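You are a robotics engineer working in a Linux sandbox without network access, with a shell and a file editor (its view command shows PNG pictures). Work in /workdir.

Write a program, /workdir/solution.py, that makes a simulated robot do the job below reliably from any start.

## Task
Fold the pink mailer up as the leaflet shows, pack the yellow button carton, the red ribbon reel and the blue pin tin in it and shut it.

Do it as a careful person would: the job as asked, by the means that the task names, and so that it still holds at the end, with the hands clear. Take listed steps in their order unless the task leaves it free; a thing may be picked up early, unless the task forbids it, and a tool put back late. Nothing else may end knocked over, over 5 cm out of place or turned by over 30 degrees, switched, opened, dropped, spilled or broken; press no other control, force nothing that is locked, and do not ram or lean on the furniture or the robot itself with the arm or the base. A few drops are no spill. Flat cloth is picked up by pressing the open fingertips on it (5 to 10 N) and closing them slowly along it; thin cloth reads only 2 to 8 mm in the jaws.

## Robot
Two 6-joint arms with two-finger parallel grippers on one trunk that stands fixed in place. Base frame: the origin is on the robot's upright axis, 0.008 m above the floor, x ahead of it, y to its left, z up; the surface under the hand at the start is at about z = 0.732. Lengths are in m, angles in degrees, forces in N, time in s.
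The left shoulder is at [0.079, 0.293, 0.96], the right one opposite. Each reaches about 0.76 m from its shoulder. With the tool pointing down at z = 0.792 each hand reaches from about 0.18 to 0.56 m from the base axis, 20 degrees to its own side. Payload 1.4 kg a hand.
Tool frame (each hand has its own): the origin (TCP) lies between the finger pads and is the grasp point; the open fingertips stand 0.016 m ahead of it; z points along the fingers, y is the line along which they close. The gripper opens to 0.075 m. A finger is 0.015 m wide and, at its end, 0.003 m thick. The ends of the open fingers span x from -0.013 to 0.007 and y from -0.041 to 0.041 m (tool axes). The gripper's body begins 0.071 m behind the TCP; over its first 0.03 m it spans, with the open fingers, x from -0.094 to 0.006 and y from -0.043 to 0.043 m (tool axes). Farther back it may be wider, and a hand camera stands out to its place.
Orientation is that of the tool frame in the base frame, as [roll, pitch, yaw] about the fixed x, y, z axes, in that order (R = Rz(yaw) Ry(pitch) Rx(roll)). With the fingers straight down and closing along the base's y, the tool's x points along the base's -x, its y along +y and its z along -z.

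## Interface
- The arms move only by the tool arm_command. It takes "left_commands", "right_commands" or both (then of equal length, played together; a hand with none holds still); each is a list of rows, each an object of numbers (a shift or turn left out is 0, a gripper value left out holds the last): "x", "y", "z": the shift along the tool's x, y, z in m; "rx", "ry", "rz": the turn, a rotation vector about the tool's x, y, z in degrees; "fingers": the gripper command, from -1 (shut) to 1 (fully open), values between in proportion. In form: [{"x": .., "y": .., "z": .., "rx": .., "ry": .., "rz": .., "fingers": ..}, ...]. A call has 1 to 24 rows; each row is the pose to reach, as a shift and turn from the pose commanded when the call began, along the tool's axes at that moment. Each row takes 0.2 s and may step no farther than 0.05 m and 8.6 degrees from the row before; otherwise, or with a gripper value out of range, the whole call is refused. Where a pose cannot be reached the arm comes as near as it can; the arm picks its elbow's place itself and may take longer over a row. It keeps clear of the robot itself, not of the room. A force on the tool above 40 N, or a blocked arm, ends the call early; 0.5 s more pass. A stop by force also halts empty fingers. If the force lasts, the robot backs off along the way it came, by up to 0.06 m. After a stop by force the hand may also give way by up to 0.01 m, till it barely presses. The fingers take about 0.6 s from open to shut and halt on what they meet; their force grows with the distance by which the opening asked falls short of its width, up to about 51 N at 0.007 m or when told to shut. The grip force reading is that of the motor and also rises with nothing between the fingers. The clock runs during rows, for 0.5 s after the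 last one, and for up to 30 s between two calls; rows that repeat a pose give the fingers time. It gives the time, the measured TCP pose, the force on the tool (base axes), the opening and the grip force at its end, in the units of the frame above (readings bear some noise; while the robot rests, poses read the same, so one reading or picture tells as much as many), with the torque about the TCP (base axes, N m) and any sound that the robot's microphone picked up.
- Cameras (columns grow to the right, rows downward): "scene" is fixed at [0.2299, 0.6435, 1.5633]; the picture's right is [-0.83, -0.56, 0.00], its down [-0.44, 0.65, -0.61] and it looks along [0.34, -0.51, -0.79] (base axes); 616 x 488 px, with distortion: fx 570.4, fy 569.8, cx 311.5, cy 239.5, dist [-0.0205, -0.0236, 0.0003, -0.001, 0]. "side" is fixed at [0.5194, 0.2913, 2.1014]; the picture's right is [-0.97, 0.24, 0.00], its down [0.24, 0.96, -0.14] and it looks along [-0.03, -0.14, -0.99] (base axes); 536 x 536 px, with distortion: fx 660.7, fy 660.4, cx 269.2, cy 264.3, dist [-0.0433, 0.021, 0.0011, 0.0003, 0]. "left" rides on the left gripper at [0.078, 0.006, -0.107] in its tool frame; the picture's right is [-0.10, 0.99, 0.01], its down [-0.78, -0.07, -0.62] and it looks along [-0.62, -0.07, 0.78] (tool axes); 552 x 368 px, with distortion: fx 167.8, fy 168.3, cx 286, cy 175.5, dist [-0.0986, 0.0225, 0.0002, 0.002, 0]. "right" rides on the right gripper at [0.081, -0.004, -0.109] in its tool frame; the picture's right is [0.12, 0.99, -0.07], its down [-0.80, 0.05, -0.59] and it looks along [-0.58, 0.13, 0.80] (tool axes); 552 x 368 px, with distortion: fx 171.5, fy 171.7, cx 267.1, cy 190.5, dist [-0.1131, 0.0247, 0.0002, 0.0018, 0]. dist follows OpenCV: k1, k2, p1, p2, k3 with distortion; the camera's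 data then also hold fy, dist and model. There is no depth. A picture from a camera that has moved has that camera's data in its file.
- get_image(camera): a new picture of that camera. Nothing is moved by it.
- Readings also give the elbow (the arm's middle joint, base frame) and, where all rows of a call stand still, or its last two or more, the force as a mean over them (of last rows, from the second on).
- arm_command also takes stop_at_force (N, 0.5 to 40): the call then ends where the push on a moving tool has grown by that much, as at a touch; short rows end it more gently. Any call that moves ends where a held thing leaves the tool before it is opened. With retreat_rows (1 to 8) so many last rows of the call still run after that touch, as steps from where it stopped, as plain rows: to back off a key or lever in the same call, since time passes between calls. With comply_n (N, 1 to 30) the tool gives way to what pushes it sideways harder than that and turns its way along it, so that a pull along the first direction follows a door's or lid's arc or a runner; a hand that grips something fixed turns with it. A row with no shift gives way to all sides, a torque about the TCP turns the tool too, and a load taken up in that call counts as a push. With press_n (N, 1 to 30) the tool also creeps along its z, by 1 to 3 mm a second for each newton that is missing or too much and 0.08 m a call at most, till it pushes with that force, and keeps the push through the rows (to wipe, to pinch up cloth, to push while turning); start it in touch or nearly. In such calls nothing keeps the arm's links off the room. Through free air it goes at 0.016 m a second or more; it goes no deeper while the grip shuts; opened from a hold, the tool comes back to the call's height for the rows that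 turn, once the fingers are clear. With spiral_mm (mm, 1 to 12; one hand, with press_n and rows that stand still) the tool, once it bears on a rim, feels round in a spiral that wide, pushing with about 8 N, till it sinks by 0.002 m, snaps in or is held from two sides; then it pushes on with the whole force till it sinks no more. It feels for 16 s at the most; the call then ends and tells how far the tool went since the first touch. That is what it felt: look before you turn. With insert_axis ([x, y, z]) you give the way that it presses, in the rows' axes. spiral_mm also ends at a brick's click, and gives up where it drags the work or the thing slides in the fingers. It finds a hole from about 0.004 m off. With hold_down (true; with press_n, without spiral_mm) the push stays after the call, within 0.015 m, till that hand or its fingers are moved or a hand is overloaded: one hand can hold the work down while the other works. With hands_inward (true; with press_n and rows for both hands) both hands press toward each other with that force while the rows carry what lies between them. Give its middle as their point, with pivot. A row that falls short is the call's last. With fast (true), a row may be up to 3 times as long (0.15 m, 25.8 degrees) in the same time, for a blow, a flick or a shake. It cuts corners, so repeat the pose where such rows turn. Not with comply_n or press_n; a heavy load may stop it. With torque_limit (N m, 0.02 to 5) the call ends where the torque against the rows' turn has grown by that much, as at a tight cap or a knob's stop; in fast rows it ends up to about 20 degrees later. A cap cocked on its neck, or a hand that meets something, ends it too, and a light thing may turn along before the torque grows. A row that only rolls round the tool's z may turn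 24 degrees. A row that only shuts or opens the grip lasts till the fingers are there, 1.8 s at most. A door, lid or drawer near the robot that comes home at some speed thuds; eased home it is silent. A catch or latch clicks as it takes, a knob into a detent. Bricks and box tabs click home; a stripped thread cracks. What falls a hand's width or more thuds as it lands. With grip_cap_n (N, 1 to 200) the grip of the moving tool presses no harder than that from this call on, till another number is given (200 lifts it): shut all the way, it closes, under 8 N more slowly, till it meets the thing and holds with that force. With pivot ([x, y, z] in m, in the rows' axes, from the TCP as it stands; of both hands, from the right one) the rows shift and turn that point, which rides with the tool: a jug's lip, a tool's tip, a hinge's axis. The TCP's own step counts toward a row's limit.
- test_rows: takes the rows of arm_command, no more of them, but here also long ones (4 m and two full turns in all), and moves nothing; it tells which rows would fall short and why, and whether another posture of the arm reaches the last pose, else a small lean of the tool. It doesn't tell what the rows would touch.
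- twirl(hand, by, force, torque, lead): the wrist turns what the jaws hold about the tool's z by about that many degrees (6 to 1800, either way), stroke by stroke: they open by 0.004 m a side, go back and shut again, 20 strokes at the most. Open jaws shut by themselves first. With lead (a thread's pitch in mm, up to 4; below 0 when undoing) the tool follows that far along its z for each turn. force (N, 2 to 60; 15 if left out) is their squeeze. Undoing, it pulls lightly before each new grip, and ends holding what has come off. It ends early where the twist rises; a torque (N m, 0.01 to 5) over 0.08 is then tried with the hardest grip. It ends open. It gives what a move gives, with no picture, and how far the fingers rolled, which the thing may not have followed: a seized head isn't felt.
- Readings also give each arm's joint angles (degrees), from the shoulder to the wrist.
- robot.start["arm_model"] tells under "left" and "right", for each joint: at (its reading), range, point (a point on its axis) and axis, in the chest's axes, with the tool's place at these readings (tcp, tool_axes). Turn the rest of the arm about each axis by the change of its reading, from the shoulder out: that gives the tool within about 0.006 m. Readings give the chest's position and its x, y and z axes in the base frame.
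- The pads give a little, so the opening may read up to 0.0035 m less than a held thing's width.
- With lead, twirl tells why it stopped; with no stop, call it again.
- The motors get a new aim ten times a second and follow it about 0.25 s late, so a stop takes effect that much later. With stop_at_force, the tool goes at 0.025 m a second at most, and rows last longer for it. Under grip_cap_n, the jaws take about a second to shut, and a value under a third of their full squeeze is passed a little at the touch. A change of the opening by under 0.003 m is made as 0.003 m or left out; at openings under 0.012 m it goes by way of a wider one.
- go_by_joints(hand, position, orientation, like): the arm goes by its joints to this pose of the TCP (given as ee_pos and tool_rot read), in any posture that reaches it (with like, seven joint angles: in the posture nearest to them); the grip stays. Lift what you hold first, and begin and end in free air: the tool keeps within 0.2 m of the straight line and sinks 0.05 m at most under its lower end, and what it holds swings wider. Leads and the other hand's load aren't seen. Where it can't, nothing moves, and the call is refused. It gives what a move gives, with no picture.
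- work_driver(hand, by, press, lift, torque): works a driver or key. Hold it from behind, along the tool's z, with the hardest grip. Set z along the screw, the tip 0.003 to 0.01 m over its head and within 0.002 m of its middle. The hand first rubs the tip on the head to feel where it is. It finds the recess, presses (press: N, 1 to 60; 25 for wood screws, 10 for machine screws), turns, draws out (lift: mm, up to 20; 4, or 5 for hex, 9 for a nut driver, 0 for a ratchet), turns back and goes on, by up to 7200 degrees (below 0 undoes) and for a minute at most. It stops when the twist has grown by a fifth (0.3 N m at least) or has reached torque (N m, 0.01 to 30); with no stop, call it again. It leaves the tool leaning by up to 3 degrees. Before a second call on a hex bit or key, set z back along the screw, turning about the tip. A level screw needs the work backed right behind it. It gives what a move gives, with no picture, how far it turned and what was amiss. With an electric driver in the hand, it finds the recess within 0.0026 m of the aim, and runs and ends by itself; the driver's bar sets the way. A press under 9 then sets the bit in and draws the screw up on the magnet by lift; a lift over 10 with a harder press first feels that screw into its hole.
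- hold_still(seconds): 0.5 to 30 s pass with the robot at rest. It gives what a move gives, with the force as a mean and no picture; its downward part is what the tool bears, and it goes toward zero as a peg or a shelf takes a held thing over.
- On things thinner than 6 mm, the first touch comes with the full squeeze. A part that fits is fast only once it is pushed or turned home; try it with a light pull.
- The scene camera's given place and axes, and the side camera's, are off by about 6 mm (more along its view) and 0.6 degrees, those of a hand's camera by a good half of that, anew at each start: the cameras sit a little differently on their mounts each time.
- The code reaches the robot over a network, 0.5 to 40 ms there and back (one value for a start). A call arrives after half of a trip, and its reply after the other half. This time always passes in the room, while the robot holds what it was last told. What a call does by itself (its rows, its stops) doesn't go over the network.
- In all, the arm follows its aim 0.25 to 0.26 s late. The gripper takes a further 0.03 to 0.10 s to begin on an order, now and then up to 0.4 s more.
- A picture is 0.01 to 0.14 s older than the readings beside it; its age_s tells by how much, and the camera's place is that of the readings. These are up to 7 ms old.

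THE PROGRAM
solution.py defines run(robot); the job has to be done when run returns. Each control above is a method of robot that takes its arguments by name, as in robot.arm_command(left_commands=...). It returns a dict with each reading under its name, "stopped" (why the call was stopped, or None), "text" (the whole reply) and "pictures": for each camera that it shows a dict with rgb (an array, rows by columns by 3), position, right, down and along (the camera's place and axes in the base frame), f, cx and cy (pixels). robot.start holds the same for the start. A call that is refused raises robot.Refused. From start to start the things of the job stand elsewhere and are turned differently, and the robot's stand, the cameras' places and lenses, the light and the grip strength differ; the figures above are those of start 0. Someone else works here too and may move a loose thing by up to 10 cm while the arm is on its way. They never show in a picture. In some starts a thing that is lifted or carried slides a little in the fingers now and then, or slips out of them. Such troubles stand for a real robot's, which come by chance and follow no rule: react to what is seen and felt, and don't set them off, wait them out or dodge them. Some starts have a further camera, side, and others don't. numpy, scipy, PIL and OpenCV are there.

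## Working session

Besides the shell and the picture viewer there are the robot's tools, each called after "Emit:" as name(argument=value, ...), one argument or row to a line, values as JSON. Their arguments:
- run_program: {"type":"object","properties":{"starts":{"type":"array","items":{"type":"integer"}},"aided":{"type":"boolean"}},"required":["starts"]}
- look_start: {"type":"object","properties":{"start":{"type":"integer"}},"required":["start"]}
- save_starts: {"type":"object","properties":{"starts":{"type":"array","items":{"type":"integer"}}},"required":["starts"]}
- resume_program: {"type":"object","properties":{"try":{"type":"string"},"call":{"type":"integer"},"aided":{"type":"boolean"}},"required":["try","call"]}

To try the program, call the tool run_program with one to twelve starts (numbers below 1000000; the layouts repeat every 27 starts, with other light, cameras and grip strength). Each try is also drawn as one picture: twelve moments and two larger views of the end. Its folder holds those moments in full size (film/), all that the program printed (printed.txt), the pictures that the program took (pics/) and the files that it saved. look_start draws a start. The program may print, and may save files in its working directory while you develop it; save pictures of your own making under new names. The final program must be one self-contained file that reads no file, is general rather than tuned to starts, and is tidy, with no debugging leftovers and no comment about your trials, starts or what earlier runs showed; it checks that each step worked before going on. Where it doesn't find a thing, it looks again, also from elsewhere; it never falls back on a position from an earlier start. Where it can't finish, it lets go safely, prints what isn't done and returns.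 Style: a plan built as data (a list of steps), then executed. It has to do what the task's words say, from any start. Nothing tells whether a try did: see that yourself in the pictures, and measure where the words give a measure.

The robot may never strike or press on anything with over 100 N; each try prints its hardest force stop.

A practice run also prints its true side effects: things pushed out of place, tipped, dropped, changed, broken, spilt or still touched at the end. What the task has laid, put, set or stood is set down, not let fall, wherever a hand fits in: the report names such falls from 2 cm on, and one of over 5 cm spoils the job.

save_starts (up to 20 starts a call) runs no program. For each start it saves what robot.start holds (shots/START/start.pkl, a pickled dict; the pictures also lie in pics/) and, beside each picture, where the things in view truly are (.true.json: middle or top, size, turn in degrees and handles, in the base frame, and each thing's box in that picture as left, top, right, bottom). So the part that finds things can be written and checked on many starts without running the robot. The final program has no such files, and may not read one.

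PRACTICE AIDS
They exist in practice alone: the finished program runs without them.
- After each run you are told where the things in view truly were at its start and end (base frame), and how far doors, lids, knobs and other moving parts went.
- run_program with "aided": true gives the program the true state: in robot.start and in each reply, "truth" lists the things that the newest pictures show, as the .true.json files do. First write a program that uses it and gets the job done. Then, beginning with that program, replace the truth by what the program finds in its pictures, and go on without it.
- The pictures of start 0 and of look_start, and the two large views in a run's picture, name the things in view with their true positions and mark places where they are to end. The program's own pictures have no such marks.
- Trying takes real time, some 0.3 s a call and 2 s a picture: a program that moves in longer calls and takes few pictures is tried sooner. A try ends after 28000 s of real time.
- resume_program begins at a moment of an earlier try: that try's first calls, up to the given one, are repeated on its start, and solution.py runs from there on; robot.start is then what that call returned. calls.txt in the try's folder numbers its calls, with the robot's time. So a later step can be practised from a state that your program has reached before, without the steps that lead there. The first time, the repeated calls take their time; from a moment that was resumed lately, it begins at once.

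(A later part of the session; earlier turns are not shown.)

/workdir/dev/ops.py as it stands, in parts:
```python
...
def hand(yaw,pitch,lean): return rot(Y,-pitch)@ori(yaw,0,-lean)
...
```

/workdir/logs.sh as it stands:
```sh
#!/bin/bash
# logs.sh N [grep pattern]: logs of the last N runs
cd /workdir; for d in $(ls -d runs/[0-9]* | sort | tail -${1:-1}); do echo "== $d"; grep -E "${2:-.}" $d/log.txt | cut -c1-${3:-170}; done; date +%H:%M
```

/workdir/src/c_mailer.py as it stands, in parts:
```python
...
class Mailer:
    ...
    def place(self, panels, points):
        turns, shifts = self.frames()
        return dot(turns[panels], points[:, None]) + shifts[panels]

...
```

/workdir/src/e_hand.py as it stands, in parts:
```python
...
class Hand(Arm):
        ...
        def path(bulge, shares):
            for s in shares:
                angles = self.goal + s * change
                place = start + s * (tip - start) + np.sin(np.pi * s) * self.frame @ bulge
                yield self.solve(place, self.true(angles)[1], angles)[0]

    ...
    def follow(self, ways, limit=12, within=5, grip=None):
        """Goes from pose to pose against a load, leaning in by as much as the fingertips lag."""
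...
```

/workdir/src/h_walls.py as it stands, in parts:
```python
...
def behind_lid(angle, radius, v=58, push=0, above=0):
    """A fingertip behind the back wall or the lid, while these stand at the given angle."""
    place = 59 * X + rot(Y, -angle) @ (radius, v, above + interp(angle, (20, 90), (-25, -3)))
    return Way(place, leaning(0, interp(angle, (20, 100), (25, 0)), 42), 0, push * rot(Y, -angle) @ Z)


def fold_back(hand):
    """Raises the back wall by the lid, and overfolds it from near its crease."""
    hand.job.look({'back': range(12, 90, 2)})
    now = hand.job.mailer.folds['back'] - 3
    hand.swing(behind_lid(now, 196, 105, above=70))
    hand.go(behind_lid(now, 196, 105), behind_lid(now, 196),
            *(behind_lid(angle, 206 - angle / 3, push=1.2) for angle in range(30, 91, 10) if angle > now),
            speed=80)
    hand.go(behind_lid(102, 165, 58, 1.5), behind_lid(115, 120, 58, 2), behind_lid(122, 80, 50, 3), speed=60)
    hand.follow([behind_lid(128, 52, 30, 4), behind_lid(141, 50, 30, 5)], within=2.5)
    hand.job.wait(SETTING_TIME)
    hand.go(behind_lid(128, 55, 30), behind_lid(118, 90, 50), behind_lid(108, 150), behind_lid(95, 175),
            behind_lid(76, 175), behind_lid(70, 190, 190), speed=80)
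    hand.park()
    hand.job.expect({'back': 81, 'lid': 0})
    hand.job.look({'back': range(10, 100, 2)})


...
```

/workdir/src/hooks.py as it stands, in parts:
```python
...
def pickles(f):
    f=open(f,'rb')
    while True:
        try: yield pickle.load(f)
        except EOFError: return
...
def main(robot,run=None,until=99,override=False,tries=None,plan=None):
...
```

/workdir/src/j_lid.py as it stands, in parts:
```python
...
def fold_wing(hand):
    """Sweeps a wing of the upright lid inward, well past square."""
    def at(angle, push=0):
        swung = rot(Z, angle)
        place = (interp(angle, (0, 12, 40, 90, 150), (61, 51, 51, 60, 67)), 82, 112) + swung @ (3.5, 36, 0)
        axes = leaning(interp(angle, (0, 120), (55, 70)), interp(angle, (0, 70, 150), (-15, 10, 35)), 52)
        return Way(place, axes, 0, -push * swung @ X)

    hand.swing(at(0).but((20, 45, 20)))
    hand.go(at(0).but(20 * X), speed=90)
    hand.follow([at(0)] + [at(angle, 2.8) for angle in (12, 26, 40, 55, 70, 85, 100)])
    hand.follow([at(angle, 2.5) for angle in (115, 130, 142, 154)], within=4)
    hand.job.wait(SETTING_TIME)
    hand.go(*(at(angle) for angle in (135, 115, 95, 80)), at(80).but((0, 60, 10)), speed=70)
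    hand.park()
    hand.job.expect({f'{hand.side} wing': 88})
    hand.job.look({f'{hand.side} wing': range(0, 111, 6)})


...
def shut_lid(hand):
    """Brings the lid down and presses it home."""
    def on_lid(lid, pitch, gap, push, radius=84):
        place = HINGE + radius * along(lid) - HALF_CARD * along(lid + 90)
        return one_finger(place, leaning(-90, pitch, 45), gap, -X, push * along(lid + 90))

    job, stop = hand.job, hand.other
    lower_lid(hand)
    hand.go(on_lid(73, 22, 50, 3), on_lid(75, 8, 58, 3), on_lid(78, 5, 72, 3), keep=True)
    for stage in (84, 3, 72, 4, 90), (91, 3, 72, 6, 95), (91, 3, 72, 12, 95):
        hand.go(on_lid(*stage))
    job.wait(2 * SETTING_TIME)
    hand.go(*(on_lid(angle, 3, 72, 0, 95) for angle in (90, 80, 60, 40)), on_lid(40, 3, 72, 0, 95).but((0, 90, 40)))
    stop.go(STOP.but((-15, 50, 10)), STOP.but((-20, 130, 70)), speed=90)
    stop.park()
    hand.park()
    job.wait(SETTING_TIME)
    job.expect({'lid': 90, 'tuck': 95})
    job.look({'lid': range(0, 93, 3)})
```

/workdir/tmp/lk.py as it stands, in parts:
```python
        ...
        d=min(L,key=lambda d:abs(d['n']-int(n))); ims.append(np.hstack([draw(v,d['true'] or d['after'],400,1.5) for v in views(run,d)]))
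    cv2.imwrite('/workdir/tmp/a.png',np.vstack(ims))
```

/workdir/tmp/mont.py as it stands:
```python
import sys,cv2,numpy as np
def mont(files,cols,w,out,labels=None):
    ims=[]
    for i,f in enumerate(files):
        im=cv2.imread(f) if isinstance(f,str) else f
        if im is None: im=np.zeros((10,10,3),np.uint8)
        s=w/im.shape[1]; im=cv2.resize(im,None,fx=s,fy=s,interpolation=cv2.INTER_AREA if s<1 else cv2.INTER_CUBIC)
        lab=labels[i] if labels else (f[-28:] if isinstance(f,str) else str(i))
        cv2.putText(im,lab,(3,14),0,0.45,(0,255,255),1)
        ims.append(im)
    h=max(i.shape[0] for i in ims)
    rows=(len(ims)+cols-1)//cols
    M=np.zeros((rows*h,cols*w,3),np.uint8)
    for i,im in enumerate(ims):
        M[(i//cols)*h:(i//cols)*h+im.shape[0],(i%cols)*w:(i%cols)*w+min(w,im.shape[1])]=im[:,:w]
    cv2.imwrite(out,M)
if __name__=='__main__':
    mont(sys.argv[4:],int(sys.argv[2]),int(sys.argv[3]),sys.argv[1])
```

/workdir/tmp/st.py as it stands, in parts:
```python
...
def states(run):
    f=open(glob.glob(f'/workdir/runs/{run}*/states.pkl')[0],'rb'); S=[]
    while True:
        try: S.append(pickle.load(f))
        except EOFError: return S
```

```bash
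cd /workdir && python3 - <<'E'
p='src/j_lid.py'; s=open(p).read()
s=s.replace("(interp(angle, (0, 12, 40, 90, 150), (61, 51, 51, 60, 67)), 82, 112) + swung @ (3.5, 36, 0)","(interp(angle, (0, 12, 60, 100, 150), (61, 51, 49, 60, 67)), 82, 115) + swung @ (3, 37, 0)")
s=s.replace("interp(angle, (0, 70, 150), (-15, 10, 35))","interp(angle, (0, 70, 150), (-15, -5, 35))")
s=s.replace("(12, 26, 40, 55, 70, 85, 100)])","(12, 26, 40, 55, 70, 85, 100)], within=8)")
s=s.replace("def on_lid(lid, pitch, gap, push, radius=84)","def on_lid(lid, pitch, gap, push, radius=78)").replace("(84, 3, 72, 4, 90), (91, 3, 72, 6, 95), (91, 3, 72, 12, 95)","(84, 3, 72, 4, 86), (91, 3, 72, 6, 92), (91, 3, 72, 12, 92)").replace("0, 95)","0, 92)")
open(p,'w').write(s)
p='src/h_walls.py'; s=open(p).read()
s=s.replace("hand.follow([behind_lid(128, 52, 30, 4), behind_lid(141, 50, 30, 5)], within=2.5)","hand.go(behind_lid(130, 56, 30, 3))\n    hand.follow([behind_lid(141, 55, 30, 4)], limit=18, within=4)")
open(p,'w').write(s)
E
cat > solution.py <<'E'
import sys; sys.path[:0]=['/workdir/src']
import hooks
def run(robot): hooks.main(robot,override=True,tries=3)
E
```

```text
(no output)
```

Emit:
run_program(
  starts=[0,5,20,24,6,15],
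  aided=true,
)

```text
start 0: the program ran to its end; ended at 508 s after 466 calls; force stops 0; side effects: none; picture: runs/102_start0/film.png
truly, at the start (base frame, m): pink mailer middle [0.378, 0.192, 0.734], turned -102.0 degrees; yellow button carton middle [0.511, -0.102, 0.75], turned 46.0 degrees; pink mailer inside top [0.382, 0.191, 0.735], turned -102.0 degrees; red ribbon reel middle [0.351, -0.118, 0.749], turned 149.0 degrees; blue pin tin middle [0.424, -0.13, 0.749], turned 121.0 degrees; pink mailer front wall middle [0.29, 0.21, 0.734], turned to 0.0 degrees (shut 90.0, open 0.0); pink mailer right outer wall middle [0.352, 0.069, 0.734], turned to -0.0 degrees (shut 90.0, open 0.0); pink mailer back wall middle [0.467, 0.173, 0.734], turned to -0.0 degrees (shut 90.0, open 0.0); pink mailer right front ear middle [0.267, 0.096, 0.734], turned to -0.0 degrees (shut 90.0, open 0.0); pink mailer right wall top middle [0.345, 0.035, 0.734], turned to 0.0 degrees (shut 90.0, open 0.0); pink mailer right back ear middle [0.441, 0.06, 0.734], turned to 0.0 degrees (shut 90.0, open 0.0); pink mailer left outer wall middle [0.404, 0.314, 0.734], turned to -0.0 degrees (shut 90.0, open 0.0); pink mailer right inner wall middle [0.338, 0.002, 0.734], turned to 0.0 degrees (shut 90.0, open 0.0); pink mailer left front ear middle [0.315, 0.324, 0.734], turned to -0.0 degrees (shut 90.0, open 0.0); notions board middle [0.429, -0.112, 0.737], turned -83.0 degrees; pink mailer left back ear middle [0.489, 0.287, 0.734], turned to 0.0 degrees (shut 90.0, open 0.0)
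truly, at the end (base frame, m): pink mailer middle [0.395, 0.18, 0.734], turned -88.0 degrees; yellow button carton middle [0.508, -0.104, 0.75], turned 46.0 degrees; pink mailer inside top [0.399, 0.181, 0.735], turned -88.0 degrees; red ribbon reel middle [0.351, -0.118, 0.749], turned 149.0 degrees; blue pin tin middle [0.424, -0.13, 0.749], turned 121.0 degrees; pink mailer left wall top middle [0.39, 0.313, 0.786], turned to 32.4 degrees (shut 90.0, open 0.0); pink mailer left inner wall middle [0.391, 0.285, 0.802], turned to 71.7 degrees (shut 90.0, open 0.0); pink mailer right lid wing middle [0.48, 0.078, 0.853], turned to 0.2 degrees (shut 90.0, open 0.0); pink mailer left lid wing middle [0.471, 0.289, 0.853], turned to 0.0 degrees (shut 90.0, open 0.0); pink mailer right inner wall middle [0.403, -0.014, 0.735], turned to -0.0 degrees (shut 90.0, open 0.0); pink mailer left outer wall middle [0.39, 0.293, 0.758], turned to 51.3 degrees (shut 90.0, open 0.0); pink mailer right wall top middle [0.402, 0.021, 0.734], turned to 0.3 degrees (shut 90.0, open 0.0); pink mailer right front ear middle [0.359, 0.084, 0.769], turned to 79.6 degrees (shut 90.0, open 0.0); pink mailer left front ear middle [0.351, 0.271, 0.769], turned to 85.8 degrees (shut 90.0, open 0.0); pink mailer right back ear middle [0.438, 0.087, 0.768], turned to 78.0 degrees (shut 90.0, open 0.0); pink mailer left back ear middle [0.43, 0.274, 0.768], turned to 86.4 degrees (shut 90.0, open 0.0)
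truly, parts that move: pink mailer front wall turns from 90 (shut) to 0 (open) degrees: 0 at the start, 0 to 138.4 on the way, 77.8 at the end; pink mailer right outer wall turns from 90 (shut) to 0 (open) degrees: -0 at the start, -0 to 5.2 on the way, 0.5 at the end; pink mailer back wall turns from 90 (shut) to 0 (open) degrees: -0 at the start, -0 to 140.1 on the way, 80 at the end; pink mailer right front ear turns from 90 (shut) to 0 (open) degrees: -0 at the start, -7.4 to 149.5 on the way, 79.6 at the end; pink mailer right wall top turns from 90 (shut) to 0 (open) degrees: 0 at the start, 0 to 0.3 on the way, 0.3 at the end; pink mailer right back ear turns from 90 (shut) to 0 (open) degrees: 0 at the start, -8.5 to 142.7 on the way, 78 at the end; pink mailer left outer wall turns from 90 (shut) to 0 (open) degrees: -0 at the start, -0.3 to 90.5 on the way, 51.3 at the end; pink mailer right inner wall turns from 90 (shut) to 0 (open) degrees: 0 at the start, 0 to 0 on the way, -0 at the end
roll the left wall over: the left outer crease stands at 51 degrees
roll the left wall over: the left outer crease stands at 52 degrees
roll the left wall over: the left hand is caught on something

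start 5: the program ran to its end; ended at 485 s after 431 calls; force stops 0; side effects: tee tub was pushed out of place; picture: runs/102_start5/film.png
truly, at the start (base frame, m): pink mailer middle [0.387, 0.133, 0.736], turned -100.0 degrees; yellow button carton middle [0.31, -0.183, 0.751], turned -65.0 degrees; pink mailer inside top [0.391, 0.132, 0.737], turned -100.0 degrees; red ribbon reel middle [0.465, -0.143, 0.752], turned 70.0 degrees; blue pin tin middle [0.367, -0.157, 0.75], turned 99.0 degrees; pink mailer front wall middle [0.299, 0.149, 0.736], turned to 0.0 degrees (shut 90.0, open 0.0); pink mailer right front ear middle [0.279, 0.035, 0.736], turned to -0.0 degrees (shut 90.0, open 0.0); pink mailer right outer wall middle [0.365, 0.01, 0.736], turned to -0.0 degrees (shut 90.0, open 0.0); pink mailer left front ear middle [0.321, 0.264, 0.736], turned to -0.0 degrees (shut 90.0, open 0.0); pink mailer right wall top middle [0.359, -0.024, 0.736], turned to 0.0 degrees (shut 90.0, open 0.0); pink mailer back wall middle [0.477, 0.117, 0.736], turned to -0.0 degrees (shut 90.0, open 0.0); pink mailer left outer wall middle [0.41, 0.256, 0.736], turned to -0.0 degrees (shut 90.0, open 0.0); notions board middle [0.382, -0.157, 0.739], turned 110.0 degrees; pink mailer right inner wall middle [0.353, -0.058, 0.736], turned to 0.0 degrees (shut 90.0, open 0.0); pink mailer right back ear middle [0.454, 0.003, 0.736], turned to 0.0 degrees (shut 90.0, open 0.0); pink mailer left wall top middle [0.416, 0.29, 0.736], turned to 0.0 degrees (shut 90.0, open 0.0)
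truly, at the end (base frame, m): pink mailer middle [0.387, 0.145, 0.736], turned -90.0 degrees; yellow button carton middle [0.31, -0.183, 0.751], turned -65.0 degrees; pink mailer inside top [0.391, 0.145, 0.737], turned -90.0 degrees; red ribbon reel middle [0.465, -0.143, 0.752], turned 70.0 degrees; blue pin tin middle [0.367, -0.157, 0.75], turned 99.0 degrees; pink mailer right lid wing middle [0.47, 0.04, 0.854], turned to 0.2 degrees (shut 90.0, open 0.0); pink mailer left lid wing middle [0.47, 0.251, 0.854], turned to 0.0 degrees (shut 90.0, open 0.0); pink mailer right inner wall middle [0.387, -0.049, 0.737], turned to 0.2 degrees (shut 90.0, open 0.0); pink mailer left inner wall middle [0.387, 0.339, 0.737], turned to -0.0 degrees (shut 90.0, open 0.0); pink mailer right wall top middle [0.387, -0.015, 0.737], turned to 0.4 degrees (shut 90.0, open 0.0); pink mailer left wall top middle [0.387, 0.305, 0.737], turned to 0.2 degrees (shut 90.0, open 0.0); pink mailer right front ear middle [0.347, 0.052, 0.771], turned to 81.8 degrees (shut 90.0, open 0.0); pink mailer left front ear middle [0.347, 0.237, 0.771], turned to 85.1 degrees (shut 90.0, open 0.0); pink mailer right back ear middle [0.428, 0.051, 0.771], turned to 79.9 degrees (shut 90.0, open 0.0); pink mailer left back ear middle [0.428, 0.238, 0.771], turned to 84.5 degrees (shut 90.0, open 0.0); pink mailer right outer wall middle [0.387, 0.02, 0.736], turned to 0.6 degrees (shut 90.0, open 0.0)
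truly, parts that move: pink mailer front wall turns from 90 (shut) to 0 (open) degrees: 0 at the start, 0 to 136.7 on the way, 77.6 at the end; pink mailer right front ear turns from 90 (shut) to 0 (open) degrees: -0 at the start, -4.2 to 149.6 on the way, 81.8 at the end; pink mailer right outer wall turns from 90 (shut) to 0 (open) degrees: -0 at the start, -0 to 5.5 on the way, 0.6 at the end; pink mailer left front ear turns from 90 (shut) to 0 (open) degrees: -0 at the start, -4.2 to 146.3 on the way, 85.1 at the end; pink mailer right wall top turns from 90 (shut) to 0 (open) degrees: 0 at the start, 0 to 0.4 on the way, 0.4 at the end; pink mailer back wall turns from 90 (shut) to 0 (open) degrees: -0 at the start, -0 to 140.7 on the way, 76.6 at the end; pink mailer left outer wall turns from 90 (shut) to 0 (open) degrees: -0 at the start, -0 to 1.6 on the way, 0.8 at the end; pink mailer right inner wall turns from 90 (shut) to 0 (open) degrees: 0 at the start, 0 to 0.2 on the way, 0.2 at the end
roll the left wall over: the left hand is caught on something
roll the left wall over: the left hand is caught on something
roll the left wall over: the left hand is caught on something

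start 20: the program ran to its end; ended at 1082 s after 896 calls; force stops 1, the hardest at 40 N; side effects: none; picture: runs/102_start20/film.png
truly, at the start (base frame, m): pink mailer middle [0.413, 0.133, 0.744], turned -131.0 degrees; yellow button carton middle [0.419, -0.159, 0.76], turned 112.0 degrees; pink mailer inside top [0.416, 0.13, 0.745], turned -131.0 degrees; red ribbon reel middle [0.278, -0.122, 0.76], turned -49.0 degrees; blue pin tin middle [0.351, -0.122, 0.76], turned -105.0 degrees; notions board middle [0.353, -0.135, 0.747], turned -105.0 degrees; pink mailer right front ear middle [0.27, 0.103, 0.744], turned to -0.0 degrees (shut 90.0, open 0.0); pink mailer front wall middle [0.344, 0.192, 0.744], turned to 0.0 degrees (shut 90.0, open 0.0); pink mailer right outer wall middle [0.332, 0.038, 0.744], turned to -0.0 degrees (shut 90.0, open 0.0); pink mailer right wall top middle [0.309, 0.012, 0.744], turned to 0.0 degrees (shut 90.0, open 0.0); pink mailer right inner wall middle [0.287, -0.014, 0.744], turned to 0.0 degrees (shut 90.0, open 0.0); pink mailer right back ear middle [0.405, -0.013, 0.744], turned to 0.0 degrees (shut 90.0, open 0.0); pink mailer right lid wing middle [0.481, -0.064, 0.744], turned to 0.0 degrees (shut 90.0, open 0.0); pink mailer back wall middle [0.482, 0.074, 0.744], turned to -0.0 degrees (shut 90.0, open 0.0); pink mailer left front ear middle [0.421, 0.279, 0.744], turned to -0.0 degrees (shut 90.0, open 0.0); pink mailer left outer wall middle [0.494, 0.228, 0.744], turned to -0.0 degrees (shut 90.0, open 0.0)
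truly, at the end (base frame, m): pink mailer middle [0.437, 0.116, 0.744], turned -102.0 degrees; yellow button carton middle [0.433, 0.054, 0.754], turned 167.0 degrees; pink mailer inside top [0.441, 0.116, 0.745], turned -102.0 degrees; red ribbon reel middle [0.471, 0.154, 0.753], turned -111.0 degrees; blue pin tin middle [0.423, 0.118, 0.754], turned -132.0 degrees; pink mailer left lid wing middle [0.458, 0.195, 0.837], turned to 92.9 degrees (shut 90.0, open 0.0); pink mailer left wall top middle [0.456, 0.205, 0.808], turned to 74.1 degrees (shut 90.0, open 0.0); pink mailer right lid wing middle [0.424, 0.035, 0.837], turned to 89.2 degrees (shut 90.0, open 0.0); pink mailer right wall top middle [0.418, 0.028, 0.807], turned to 90.8 degrees (shut 90.0, open 0.0); pink mailer left outer wall middle [0.457, 0.208, 0.776], turned to 89.8 degrees (shut 90.0, open 0.0); notions board middle [0.353, -0.135, 0.747], turned -105.0 degrees; pink mailer left inner wall middle [0.455, 0.201, 0.778], turned to 105.0 degrees (shut 90.0, open 0.0); pink mailer right outer wall middle [0.418, 0.025, 0.776], turned to 89.6 degrees (shut 90.0, open 0.0); pink mailer right inner wall middle [0.419, 0.032, 0.776], turned to 88.5 degrees (shut 90.0, open 0.0); pink mailer tuck flap middle [0.398, 0.125, 0.885], turned to 71.9 degrees (shut 90.0, open 0.0); pink mailer lid middle [0.459, 0.112, 0.851], turned to 39.5 degrees (shut 90.0, open 0.0)
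truly, parts that move: pink mailer right front ear turns from 90 (shut) to 0 (open) degrees: -0 at the start, -9.7 to 150 on the way, 89.5 at the end; pink mailer front wall turns from 90 (shut) to 0 (open) degrees: 0 at the start, 0 to 139.5 on the way, 89.5 at the end; pink mailer right outer wall turns from 90 (shut) to 0 (open) degrees: -0 at the start, -0 to 90.4 on the way, 89.6 at the end; pink mailer right wall top turns from 90 (shut) to 0 (open) degrees: 0 at the start, 0 to 98.8 on the way, 90.8 at the end; pink mailer right inner wall turns from 90 (shut) to 0 (open) degrees: 0 at the start, 0 to 109.1 on the way, 88.5 at the end; pink mailer right back ear turns from 90 (shut) to 0 (open) degrees: 0 at the start, -8.6 to 144.1 on the way, 89.5 at the end; pink mailer right lid wing turns from 90 (shut) to 0 (open) degrees: 0 at the start, 0 to 152.5 on the way, 89.2 at the end; pink mailer back wall turns from 90 (shut) to 0 (open) degrees: -0 at the start, -0 to 140.2 on the way, 91.1 at the end
slide the blank within reach: the blank did not slide all the way
roll the left wall over: stopped in row 7 (left hand): the force on the tool passed its limit at 40 N (the readings are from after the stop); the commanded pose is now the measured one
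pack the yellow button carton: the right hand cannot reach that far
shut the lid: the lid crease stands at 30 degrees
shut the lid: the lid crease stands at 49 degrees
shut the lid: the lid crease stands at 38 degrees

start 24: the program ran to its end; ended at 1046 s after 858 calls; force stops 0; side effects: none; picture: runs/102_start24/film.png
truly, at the start (base frame, m): pink mailer middle [0.472, 0.167, 0.739], turned -91.0 degrees; yellow button carton middle [0.399, -0.132, 0.754], turned -5.0 degrees; pink mailer inside top [0.476, 0.167, 0.74], turned -91.0 degrees; red ribbon reel middle [0.473, -0.148, 0.755], turned -149.0 degrees; blue pin tin middle [0.557, -0.185, 0.755], turned 105.0 degrees; pink mailer front wall middle [0.382, 0.169, 0.739], turned to 0.0 degrees (shut 90.0, open 0.0); pink mailer left front ear middle [0.385, 0.285, 0.739], turned to -0.0 degrees (shut 90.0, open 0.0); pink mailer right front ear middle [0.38, 0.053, 0.739], turned to -0.0 degrees (shut 90.0, open 0.0); pink mailer left outer wall middle [0.475, 0.292, 0.739], turned to -0.0 degrees (shut 90.0, open 0.0); pink mailer right outer wall middle [0.469, 0.042, 0.739], turned to -0.0 degrees (shut 90.0, open 0.0); pink mailer left wall top middle [0.476, 0.327, 0.739], turned to 0.0 degrees (shut 90.0, open 0.0); pink mailer right wall top middle [0.468, 0.007, 0.739], turned to 0.0 degrees (shut 90.0, open 0.0); pink mailer back wall middle [0.563, 0.165, 0.739], turned to -0.0 degrees (shut 90.0, open 0.0); pink mailer left inner wall middle [0.476, 0.361, 0.739], turned to 0.0 degrees (shut 90.0, open 0.0); pink mailer right inner wall middle [0.468, -0.027, 0.739], turned to 0.0 degrees (shut 90.0, open 0.0); pink mailer left back ear middle [0.564, 0.281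, 0.739], turned to 0.0 degrees (shut 90.0, open 0.0)
truly, at the end (base frame, m): blue pin tin middle [0.4, 0.089, 0.748], turned 92.0 degrees; pink mailer left wall top middle [0.412, 0.185, 0.802], turned to 87.6 degrees (shut 90.0, open 0.0); pink mailer right wall top middle [0.416, 0.005, 0.802], turned to 91.5 degrees (shut 90.0, open 0.0); pink mailer left lid wing middle [0.41, 0.177, 0.787], turned to 90.2 degrees (shut 90.0, open 0.0); pink mailer right lid wing middle [0.412, 0.013, 0.787], turned to 91.6 degrees (shut 90.0, open 0.0); pink mailer left outer wall middle [0.412, 0.188, 0.77], turned to 89.6 degrees (shut 90.0, open 0.0); pink mailer right outer wall middle [0.416, 0.001, 0.77], turned to 89.6 degrees (shut 90.0, open 0.0); notions board middle [0.474, -0.159, 0.742], turned 82.0 degrees; pink mailer lid middle [0.415, 0.095, 0.81], turned to 80.6 degrees (shut 90.0, open 0.0); pink mailer tuck flap middle [0.358, 0.094, 0.79], turned to 97.8 degrees (shut 90.0, open 0.0); pink mailer front wall middle [0.355, 0.094, 0.77], turned to 90.0 degrees (shut 90.0, open 0.0); pink mailer back wall middle [0.472, 0.096, 0.77], turned to 90.9 degrees (shut 90.0, open 0.0); small yellow t-shirt middle [0.471, 0.652, 0.771], its own corners (two of the hem, then the upper outer ends) [[0.44, 0.638, 0.749], [0.466, 0.633, 0.742], [0.535, 0.57, 0.742], [0.437, 0.75, 0.742]], the middle of its top edge [0.513, 0.672, 0.743], 21% lying open; washing tub middle [0.47, 0.653, 0.778], turned -86.0 degrees; open mailing box middle [0.737, 0.529, 0.799], turned 144.0 degrees
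truly, parts that move: pink mailer front wall turns from 90 (shut) to 0 (open) degrees: 0 at the start, 0 to 142.1 on the way, 90 at the end; pink mailer left front ear turns from 90 (shut) to 0 (open) degrees: -0 at the start, -15.7 to 152.2 on the way, 89.5 at the end; pink mailer right front ear turns from 90 (shut) to 0 (open) degrees: -0 at the start, -15.7 to 151.7 on the way, 89.5 at the end; pink mailer left outer wall turns from 90 (shut) to 0 (open) degrees: -0 at the start, -0 to 90.4 on the way, 89.6 at the end; pink mailer right outer wall turns from 90 (shut) to 0 (open) degrees: -0 at the start, -0 to 90.4 on the way, 89.6 at the end; pink mailer left wall top turns from 90 (shut) to 0 (open) degrees: 0 at the start, 0 to 88 on the way, 87.6 at the end; pink mailer right wall top turns from 90 (shut) to 0 (open) degrees: 0 at the start, 0 to 98.2 on the way, 91.5 at the end; pink mailer back wall turns from 90 (shut) to 0 (open) degrees: -0 at the start, -0 to 142.1 on the way, 90.9 at the end
set the back wall upright: the left hand cannot reach that far
set the back wall upright: the left hand cannot reach that far
shut the lid: the lid crease stands at 81 degrees
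shut the lid: the lid crease stands at 81 degrees
shut the lid: the lid crease stands at 81 degrees

start 6: the program ran to its end; ended at 416 s after 375 calls; force stops 0; side effects: notions mailer left side is still touched; picture: runs/102_start6/film.png
truly, at the start (base frame, m): pink mailer middle [0.451, 0.136, 0.732], turned -73.0 degrees; yellow button carton middle [0.698, -0.179, 0.748], turned 75.0 degrees; pink mailer inside top [0.455, 0.137, 0.734], turned -73.0 degrees; red ribbon reel middle [0.535, -0.164, 0.748], turned 7.0 degrees; blue pin tin middle [0.607, -0.198, 0.747], turned -150.0 degrees; pink mailer front wall middle [0.365, 0.108, 0.732], turned to -0.0 degrees (shut 90.0, open 0.0); pink mailer right front ear middle [0.401, -0.002, 0.732], turned to -0.0 degrees (shut 90.0, open 0.0); pink mailer left front ear middle [0.331, 0.22, 0.732], turned to -0.0 degrees (shut 90.0, open 0.0); pink mailer right outer wall middle [0.488, 0.016, 0.732], turned to -0.0 degrees (shut 90.0, open 0.0); pink mailer left outer wall middle [0.413, 0.255, 0.732], turned to -0.0 degrees (shut 90.0, open 0.0); pink mailer right wall top middle [0.499, -0.017, 0.732], turned to 0.0 degrees (shut 90.0, open 0.0); pink mailer left wall top middle [0.403, 0.288, 0.732], turned to 0.0 degrees (shut 90.0, open 0.0); pink mailer back wall middle [0.537, 0.163, 0.732], turned to -0.0 degrees (shut 90.0, open 0.0); pink mailer right inner wall middle [0.509, -0.05, 0.732], turned to 0.0 degrees (shut 90.0, open 0.0); pink mailer left inner wall middle [0.392, 0.321, 0.732], turned to 0.0 degrees (shut 90.0, open 0.0); pink mailer right back ear middle [0.571, 0.052, 0.732], turned to 0.0 degrees (shut 90.0, open 0.0)
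truly, at the end (base frame, m): pink mailer middle [0.458, 0.138, 0.732], turned -70.0 degrees; yellow button carton middle [0.698, -0.179, 0.748], turned 75.0 degrees; pink mailer inside top [0.461, 0.139, 0.734], turned -70.0 degrees; red ribbon reel middle [0.535, -0.164, 0.748], turned 7.0 degrees; blue pin tin middle [0.607, -0.198, 0.747], turned -150.0 degrees; pink mailer left wall top middle [0.404, 0.288, 0.732], turned to 0.3 degrees (shut 90.0, open 0.0); pink mailer left outer wall middle [0.416, 0.255, 0.732], turned to -0.0 degrees (shut 90.0, open 0.0); pink mailer left inner wall middle [0.393, 0.321, 0.733], turned to -0.0 degrees (shut 90.0, open 0.0); pink mailer left front ear middle [0.387, 0.208, 0.769], turned to 89.2 degrees (shut 90.0, open 0.0); pink mailer left back ear middle [0.493, 0.248, 0.771], turned to 84.3 degrees (shut 90.0, open 0.0); pink mailer right inner wall middle [0.523, -0.045, 0.733], turned to -0.0 degrees (shut 90.0, open 0.0); pink mailer right wall top middle [0.511, -0.013, 0.732], turned to 0.3 degrees (shut 90.0, open 0.0); pink mailer right front ear middle [0.432, 0.005, 0.761], turned to -0.9 degrees (shut 90.0, open 0.0); pink mailer front wall middle [0.393, 0.115, 0.762], turned to 72.8 degrees (shut 90.0, open 0.0); pink mailer right outer wall middle [0.5, 0.02, 0.732], turned to -0.0 degrees (shut 90.0, open 0.0); pink mailer right back ear middle [0.557, 0.069, 0.77], turned to 73.5 degrees (shut 90.0, open 0.0)
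truly, parts that move: pink mailer front wall turns from 90 (shut) to 0 (open) degrees: -0 at the start, -0 to 138.4 on the way, 72.8 at the end; pink mailer right front ear turns from 90 (shut) to 0 (open) degrees: -0 at the start, -7.3 to -0 on the way, -0.9 at the end; pink mailer left front ear turns from 90 (shut) to 0 (open) degrees: -0 at the start, -7.3 to 152.7 on the way, 89.2 at the end; pink mailer right outer wall turns from 90 (shut) to 0 (open) degrees: -0 at the start, -0.1 to 2.2 on the way, -0 at the end; pink mailer left outer wall turns from 90 (shut) to 0 (open) degrees: -0 at the start, -0 to 4.4 on the way, -0 at the end; pink mailer right wall top turns from 90 (shut) to 0 (open) degrees: 0 at the start, 0 to 0.3 on the way, 0.3 at the end; pink mailer left wall top turns from 90 (shut) to 0 (open) degrees: 0 at the start, 0 to 0.3 on the way, 0.3 at the end; pink mailer back wall turns from 90 (shut) to 0 (open) degrees: -0 at the start, -0 to 141.7 on the way, 22.5 at the end
fold the right back ear in: the right back ear crease stands at 71 degrees
fold the right back ear in: the right back ear crease stands at 71 degrees
fold the right back ear in: the right back ear crease stands at 71 degrees

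start 15: the program ran to its end; ended at 270 s after 266 calls; force stops 0; side effects: notions mailer front is still touched; picture: runs/102_start15/film.png
truly, at the start (base frame, m): pink mailer middle [0.366, 0.208, 0.732], turned -79.0 degrees; yellow button carton middle [0.532, -0.127, 0.747], turned -68.0 degrees; pink mailer inside top [0.37, 0.209, 0.733], turned -79.0 degrees; red ribbon reel middle [0.347, -0.077, 0.747], turned -166.0 degrees; blue pin tin middle [0.413, -0.114, 0.747], turned 1.0 degrees; notions board middle [0.443, -0.107, 0.734], turned -100.0 degrees; pink mailer right inner wall middle [0.404, 0.017, 0.732], turned to 0.0 degrees (shut 90.0, open 0.0); pink mailer front wall middle [0.278, 0.19, 0.732], turned to 0.0 degrees (shut 90.0, open 0.0); pink mailer right front ear middle [0.301, 0.076, 0.732], turned to -0.0 degrees (shut 90.0, open 0.0); pink mailer right wall top middle [0.397, 0.051, 0.732], turned to 0.0 degrees (shut 90.0, open 0.0); pink mailer right outer wall middle [0.391, 0.085, 0.732], turned to -0.0 degrees (shut 90.0, open 0.0); pink mailer left front ear middle [0.256, 0.304, 0.732], turned to -0.0 degrees (shut 90.0, open 0.0); pink mailer back wall middle [0.455, 0.226, 0.732], turned to -0.0 degrees (shut 90.0, open 0.0); pink mailer left outer wall middle [0.342, 0.33, 0.732], turned to -0.0 degrees (shut 90.0, open 0.0); pink mailer right back ear middle [0.476, 0.111, 0.732], turned to 0.0 degrees (shut 90.0, open 0.0); pink mailer left wall top middle [0.335, 0.365, 0.732], turned to 0.0 degrees (shut 90.0, open 0.0)
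truly, at the end (base frame, m): pink mailer middle [0.375, 0.197, 0.732], turned -76.0 degrees; yellow button carton middle [0.532, -0.127, 0.747], turned -68.0 degrees; pink mailer inside top [0.379, 0.198, 0.733], turned -76.0 degrees; red ribbon reel middle [0.347, -0.077, 0.747], turned -166.0 degrees; blue pin tin middle [0.413, -0.114, 0.747], turned 1.0 degrees; pink mailer front wall middle [0.318, 0.183, 0.763], turned to 90.5 degrees (shut 90.0, open 0.0); pink mailer left front ear middle [0.29, 0.296, 0.762], turned to -0.6 degrees (shut 90.0, open 0.0); pink mailer left outer wall middle [0.345, 0.319, 0.732], turned to 0.8 degrees (shut 90.0, open 0.0); pink mailer left wall top middle [0.336, 0.353, 0.733], turned to 0.1 degrees (shut 90.0, open 0.0); pink mailer right inner wall middle [0.421, 0.009, 0.733], turned to -0.0 degrees (shut 90.0, open 0.0); pink mailer right wall top middle [0.413, 0.042, 0.733], turned to 0.1 degrees (shut 90.0, open 0.0); pink mailer right front ear middle [0.345, 0.071, 0.762], turned to -0.6 degrees (shut 90.0, open 0.0); pink mailer left inner wall middle [0.328, 0.386, 0.733], turned to -0.0 degrees (shut 90.0, open 0.0); pink mailer back wall middle [0.463, 0.219, 0.733], turned to 3.0 degrees (shut 90.0, open 0.0); pink mailer right outer wall middle [0.404, 0.076, 0.732], turned to 0.8 degrees (shut 90.0, open 0.0); pink mailer left back ear middle [0.433, 0.332, 0.733], turned to 0.0 degrees (shut 90.0, open 0.0)
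truly, parts that move: pink mailer right inner wall turns from 90 (shut) to 0 (open) degrees: 0 at the start, 0 to 0 on the way, -0 at the end; pink mailer front wall turns from 90 (shut) to 0 (open) degrees: 0 at the start, 0 to 141.1 on the way, 90.5 at the end; pink mailer right front ear turns from 90 (shut) to 0 (open) degrees: -0 at the start, -13 to -0 on the way, -0.6 at the end; pink mailer right wall top turns from 90 (shut) to 0 (open) degrees: 0 at the start, 0 to 0.1 on the way, 0.1 at the end; pink mailer right outer wall turns from 90 (shut) to 0 (open) degrees: -0 at the start, -0 to 1.2 on the way, 0.8 at the end; pink mailer left front ear turns from 90 (shut) to 0 (open) degrees: -0 at the start, -13 to 0.1 on the way, -0.6 at the end; pink mailer back wall turns from 90 (shut) to 0 (open) degrees: -0 at the start, -0 to 67.8 on the way, 3 at the end; pink mailer left outer wall turns from 90 (shut) to 0 (open) degrees: -0 at the start, -0 to 1 on the way, 0.8 at the end
lift the front wall off the table: the front crease stands at 0 degrees
lift the back wall off the table: the back crease stands at 1 degrees
lift the back wall off the table: the back crease stands at 1 degrees
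lift the back wall off the table: the back crease stands at 1 degrees
```

```bash
cd /workdir && ./logs.sh 6 '\[|EXTRA|CRASH' 150 | sed 's/the \(left\|right\) hand is caught on something/caught/; s/Trouble//'
```

```text
== runs/102_start0
#84 90s [0] calibrate  ok 381,193,-12
#99 104s [1] slide_blank  ok 397,186,1
#117 121s [2] lift_front left ok 396,186,1 front=19
#157 160s [3] fold_front right ok 397,186,2 front=81
#201 202s [4] lift_back right ok 396,187,2 front=90 back=31
#236 245s [5] fold_back left ok 396,186,2 front=78 back=80 Lbear=-8
#254 269s [6] fold_ear left back ok 396,186,2 back=68 Lbear=79
#275 295s [7] fold_ear left front ok 396,186,2 front=69 back=64 Lfear=86
#316 333s [8] fold_ear right back ok 396,186,2 back=72 Rbear=78
#335 358s [9] fold_ear right front ok 396,186,2 back=66 Rfear=87
#362 386s [10] straighten_back left ok 397,183,2 front=90 back=80
#408 441s EXTRA {'heard': 'click, click'}
#415 446s [11] roll_side left FAIL the left outer crease stands at 51 degrees 399,182,2 Louter=52 Lbear=86 Ltop=43 Linner=70
#439 475s EXTRA {'heard': 'click, click'}
#446 481s [11] roll_side left FAIL the left outer crease stands at 52 degrees 399,182,2
#459 496s [11] roll_side left FAIL ('caught')['roll_side:215', 'follow:178'] 399,182,2 back=83 Louter=90 Lfear=90
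#460 498s EXTRA {'stopped in row 7 (left hand)': 'the held thing left the tool; the commanded pose is now the measured one'}
== runs/102_start15
#84 90s [0] calibrate  ok 363,216,11
#99 104s [1] slide_blank  ok 369,206,14
#116 119s [2] lift_front left FAIL the front crease stands at 0 degrees 371,207,13
#133 135s [2] lift_front left ok 371,208,13 front=19
#172 172s [3] fold_front right ok 372,207,14 front=82
#216 214s [4] lift_back right FAIL the back crease stands at 1 degrees 372,208,13 front=90 back=3
#241 242s [4] lift_back right FAIL the back crease stands at 1 degrees 372,207,13
#266 270s [4] lift_back right FAIL the back crease stands at 1 degrees 372,206,14
== runs/102_start20
#84 93s [0] calibrate  ok 407,131,-41
#99 111s [1] slide_blank  FAIL the blank did not slide all the way 399,163,-9
#114 122s [1] slide_blank  ok 392,162,1
#132 140s [2] lift_front left ok 392,162,1 front=19
#178 183s [3] fold_front right ok 392,162,1 front=82
#222 227s [4] lift_back right ok 394,161,0 front=89 back=29
#258 271s [5] fold_back left ok 393,163,-1 front=80 back=80
#279 297s [6] fold_ear left back ok 393,163,-1 back=71 Lbear=86
#297 322s [7] fold_ear left front ok 393,164,-1 front=74 Lfear=88
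#337 360s [8] fold_ear right back ok 393,165,-1 Rbear=82
#355 384s [9] fold_ear right front ok 393,165,-0 Rfear=87 back=67
#382 414s [10] straighten_back left ok 394,163,-0 front=90 back=80
#385 421s EXTRA {'stopped in row 7 (left hand)': 'the force on the tool passed its limit at 40 N (the readings are from after the stop); the commanded
#385 421s [11] roll_side left FAIL ('stopped in row 7 (left hand): the force on the tool passed its limit at 40 N (the readings are from after 
#456 505s EXTRA {'heard': 'click, click'}
#463 510s [11] roll_side left ok 392,151,0 front=90 back=88 Louter=90 Ltop=74 Linner=105 Lbear=90
#475 524s [12] lock_side left ok 393,151,-0
#524 576s EXTRA {'heard': 'click, click'}
#531 582s [13] roll_side right ok 393,155,0 Router=90 Rtop=84 Rinner=96 Rbear=90
#543 595s [14] lock_side right ok 393,155,0 Rtop=91 Rinner=88
#548 598s [15] shift_box right ok 400,91,-0
#563 611s [16] pack right FAIL ('the right hand cannot reach that far')['pack:176', 'go:132', 'track:123'] 401,92,-1
#597 671s [16] pack right ok 397,87,1
#627 718s [17] pack right ok 399,91,-0
#657 764s [18] pack right ok 398,90,-0
#696 802s [19] fold_wing right ok 399,91,-0 Rwing=90
#736 843s [20] fold_wing left ok 398,92,-0 lid=-6 Lwing=93
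#747 869s [21] bend_tuck left ok 402,90,-2 lid=-14 tuck=59
#799 943s [22] shut_lid right FAIL the lid crease stands at 30 degrees 352,138,-12 lid=30 tuck=73
#843 1009s [22] shut_lid right FAIL the lid crease stands at 49 degrees 372,133,-18 lid=50
#896 1081s [22] shut_lid right FAIL the lid crease stands at 38 degrees 433,113,-12 lid=40
== runs/102_start24
#84 95s [0] calibrate  ok 473,162,-1
#99 110s [1] slide_blank  ok 447,145,4
#117 128s [2] lift_front left ok 446,145,4 front=16
#156 167s [3] fold_front right ok 445,145,4 front=83 Lfear=-3 Rfear=-3
#200 210s [4] lift_back right ok 440,146,3 front=90 back=28
#236 254s [5] fold_back left ok 439,147,3 front=81 back=81 Lbear=-13
#257 281s [6] fold_ear left back ok 438,147,3 back=73 Lbear=85
#279 309s [7] fold_ear left front ok 439,147,3 front=74 Lfear=88
#324 351s [8] fold_ear right back ok 439,147,3 Rbear=83
#343 377s [9] fold_ear right front ok 439,147,3 Rfear=88
#363 396s [10] straighten_back left FAIL ('the left hand cannot reach that far')['straighten_back:158', 'go:132', 'track:123'] 441,145,3 front=
#381 420s [10] straighten_back left FAIL ('the left hand cannot reach that far')['straighten_back:158', 'go:132', 'track:123'] 442,143,3 front=
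#406 455s [10] straighten_back left ok 445,143,3 front=90 back=82
#433 488s EXTRA {'heard': 'click, click'}
#440 494s [11] roll_side left ok 447,140,3 Louter=90 Ltop=79 back=88 Linner=100 Lbear=90
#452 508s [12] lock_side left ok 447,140,3 Ltop=88 Linner=92
#503 560s EXTRA {'heard': 'click, click'}
#510 566s [13] roll_side right ok 444,145,3 Rfear=90 Router=90 Rtop=80 Rinner=100 Rbear=90
#522 579s [14] lock_side right ok 444,145,3 Rtop=92 Rinner=88
#527 582s [15] shift_box right ok 389,94,-0
#563 634s [16] pack right ok 385,89,1
#593 681s [17] pack right ok 389,93,-1
#624 730s [18] pack right ok 390,96,-1
#662 768s [19] fold_wing right ok 390,97,-1 Rwing=92
#705 811s [20] fold_wing left ok 392,95,-1 Lwing=90
#716 836s [21] bend_tuck left ok 394,95,-2 tuck=59
#765 908s [22] shut_lid right FAIL the lid crease stands at 81 degrees 389,91,-4 lid=80 tuck=98
#812 978s [22] shut_lid right FAIL the lid crease stands at 81 degrees 403,88,-1
#858 1046s [22] shut_lid right FAIL the lid crease stands at 81 degrees 418,91,1
== runs/102_start5
#84 94s [0] calibrate  ok 382,134,-11
#99 110s [1] slide_blank  ok 379,151,-1
#117 128s [2] lift_front left ok 378,151,-1 front=19
#162 170s [3] fold_front right ok 380,152,-1 front=80
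#206 214s [4] lift_back right ok 378,152,-1 front=90 back=30
#244 259s [5] fold_back left ok 379,152,-1 front=77 back=82 Lbear=-10 lid=5
#263 284s [6] fold_ear left back ok 379,152,-1 back=72 Lbear=85
#283 310s [7] fold_ear left front ok 379,152,-1 front=70 Lfear=85
#322 347s [8] fold_ear right back ok 379,152,-1 Rbear=80
#342 374s [9] fold_ear right front ok 379,153,-1 Rfear=87
#369 403s [10] straighten_back left ok 378,150,-1 front=90 back=82
#378 415s [11] roll_side left FAIL ('caught')['roll_side:211', 'raise_flat_side:188', 'follow:178'] 378,150,-1
#402 445s [11] roll_side left FAIL ('caught')['roll_side:211', 'raise_flat_side:188', 'follow:178'] 380,147,-0 fr
#427 476s [11] roll_side left FAIL ('caught')['roll_side:211', 'raise_flat_side:188', 'follow:178'] 380,146,-0 fr
== runs/102_start6
#84 95s [0] calibrate  ok 445,138,17
#84 95s [1] slide_blank  ok 445,138,17
#101 115s [2] lift_front left ok 447,139,17 front=14
#145 157s [3] fold_front right ok 451,140,19 front=81
#189 200s [4] lift_back right ok 452,140,19 front=90 back=27
#224 242s [5] fold_back left ok 451,140,19 front=81 back=81
#245 269s [6] fold_ear left back ok 451,140,19 back=72 Lbear=84
#267 296s [7] fold_ear left front ok 451,140,19 front=73 Lfear=89
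#315 342s [8] fold_ear right back FAIL the right back ear crease stands at 71 degrees 451,140,19 back=46 Rbear=70
#348 382s [8] fold_ear right back FAIL the right back ear crease stands at 71 degrees 451,141,19 back=32 Rbear=74
#375 416s [8] fold_ear right back FAIL the right back ear crease stands at 71 degrees 451,140,19 back=22
19:37
```

```bash
cd /workdir && cat > mv.sh <<'E'
#!/bin/bash
# mv.sh RUN from to
awk -v a=$2 -v b=$3 '{n=substr($1,2)+0; if(n>=a&&n<=b) print}' /workdir/runs/$1*/moves.txt | sed 's/-0\b/0/g' | cut -c1-${4:-140}
E
chmod +x mv.sh; ./mv.sh 102_start15 186 212; grep -E "^#(1[89]|2[01]). " runs/102_start15/log.txt | cut -c1-120; echo; ./mv.sh 102_start0 171 197; ls runs/102_start15/film
```

```text
#186 hold:32 l -60,37,23 e-1,2,-1 f0,0,-14 g3 c1,0,0,1 
#187 hold:32 l -59,38,23 e0,3,-1 f0,-1,-15 g3 c1,0,0,1 
#192 lift_back:93 l -59,36,25 e0,1,1 f0,-1,-3 g2 c0,0,0,1 
#193 hold:20 r 91,93,53 e0,0,-2 f0,0,0 g0 c0,0,0,1 
#198 hold:22 r 95,58,7 e-3,-1,-5 f0,1,1 g0 c0,-1,0,1 
#199 hold:23 r 96,58,-5 e-4,8,-6 f1,-1,-20 g0 c0,-1,0,1 
#200 hold:23 r 95,56,-5 e-5,6,-6 f1,-1,-20 g0 c0,-1,0,1 
#205 lift_back:95 l 24,35,132 e-2,0,-2 f1,1,1 g2 c38,-1,55,1 back=68 front=40
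#207 lift_back:97 l -31,34,95 e2,-1,2 f0,1,-2 g2 c13,0,36,1 back=36 front=62
#208 lift_back:98 r 88,111,78 e1,1,4 f0,0,-1 g0 c13,0,35,1 
#209 lift_back:98 r 0,191,129 e0,1,-1 f0,-1,0 g0 c13,0,35,0 
#210 lift_back:99 l -55,35,48 e1,0,3 f0,-1,-5 g2 c2,-1,11,1 back=14 front=82
#211 lift_back:100 l -59,37,24 e0,2,0 f0,0,-14 g2 c0,0,0,1 back=3 front=90
#212 lift_back:100 l -59,38,23 e0,3,-1 f0,-1,-14 g2 c0,0,0,1 
#216 214s [4] lift_back right FAIL the back crease stands at 1 degrees 372,208,13 front=90 back=3

#171 hold:32 l -59,35,24 e0,0,0 f0,1,-13 g2 c0,0,0,0 
#172 hold:32 l -58,35,24 e1,0,0 f0,1,-13 g2 c0,0,0,0 
#177 lift_back:93 l -58,34,25 e1,-1,1 f0,1,-1 g2 c0,0,0,0 
#178 hold:20 r 90,94,56 e0,1,0 f0,0,0 g0 c0,0,0,0 
#183 hold:22 r 96,57,14 e-2,-2,1 f1,0,-1 g0 c0,0,0,0 
#184 hold:23 r 96,58,-5 e-4,8,-6 f1,-1,-21 g0 c0,0,0,0 
#185 hold:23 r 95,59,-6 e-5,9,-7 f1,-1,-21 g0 c0,0,0,0 
#190 lift_back:95 l 23,33,133 e-2,-2,-1 f2,0,1 g2 c37,1,54,0 back=67 front=41
#192 lift_back:97 l -33,34,92 e-1,-1,-2 f0,1,1 g2 c11,1,34,0 back=34 front=65
#193 lift_back:98 r 91,110,78 e3,2,3 f0,-1,-1 g0 c11,1,34,0 
#194 lift_back:98 r 3,189,131 e3,-1,1 f-1,0,1 g0 c11,1,34,0 
#195 lift_back:99 l -56,34,43 e0,-1,-1 f-1,1,2 g2 c0,1,8,0 back=31 front=84
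#196 lift_back:100 l -59,37,24 e0,2,0 f0,-1,-13 g2 c0,0,0,0 front=90
#197 lift_back:100 l -58,37,24 e1,2,0 f0,-1,-13 g2 c0,0,0,0 
00_0s.png
01_20s.png
02_47s.png
03_86s.png
04_104s.png
05_119s.png
06_135s.png
07_157s.png
08_179s.png
09_218s.png
10_246s.png
11_270s.png
```

```bash
cd /workdir && python3 tmp/lk.py 102_start15 216 && python3 tmp/mont.py tmp/b.png 2 600 runs/102_start15/film/09_218s.png runs/102_start15/film/11_270s.png
```

```text
(no output)
```

View /workdir/tmp/b.png

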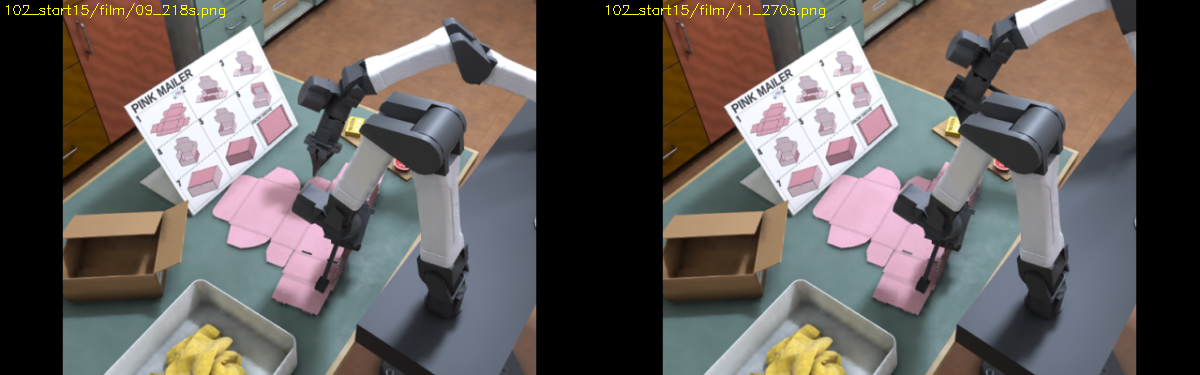

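```bash
cd /workdir && cat > tmp/tb.py <<'E'
import sys; sys.path[:0]=['/workdir/src']
from hooks import *
ims=[]
for f in sorted(glob.glob(f'/workdir/runs/{sys.argv[1]}*/states.pkl')):
    S=list(pickles(f)); j=S[0]['job']; T=j.table
    im=np.zeros(T.SIZE+(3,),np.uint8); im[T.top]=(60,60,60); im[T.free]=(60,140,60); im[T.taken]=(40,40,120)
    im=cv2.resize(im,None,fx=3,fy=3,interpolation=0)
    for m,c in [(j.mailer,(255,255,255))]+[(S[k]['job'].mailer,c) for k,c in((1,(255,100,255)),(15,(0,255,255))) if len(S)>k]:
        for p in m.place(BLANK.panel[BLANK.cut],BLANK.point[BLANK.cut]):
            q=((p[:2]-T.CORNER)/T.CELL+.5)*3; cv2.circle(im,(int(q[1]),int(q[0])),0,c,-1)
    im=np.ascontiguousarray(im[::-1,::-1]); cv2.putText(im,f.split('/')[-2],(5,15),0,.5,(0,255,255)); ims.append(im)
ims+=[0*im]*(-len(ims)%3)
cv2.imwrite('tmp/a.png',np.vstack([np.hstack(ims[i:i+3]) for i in range(0,len(ims),3)]))
E
python3 tmp/tb.py 102
```

```text
(no output)
```

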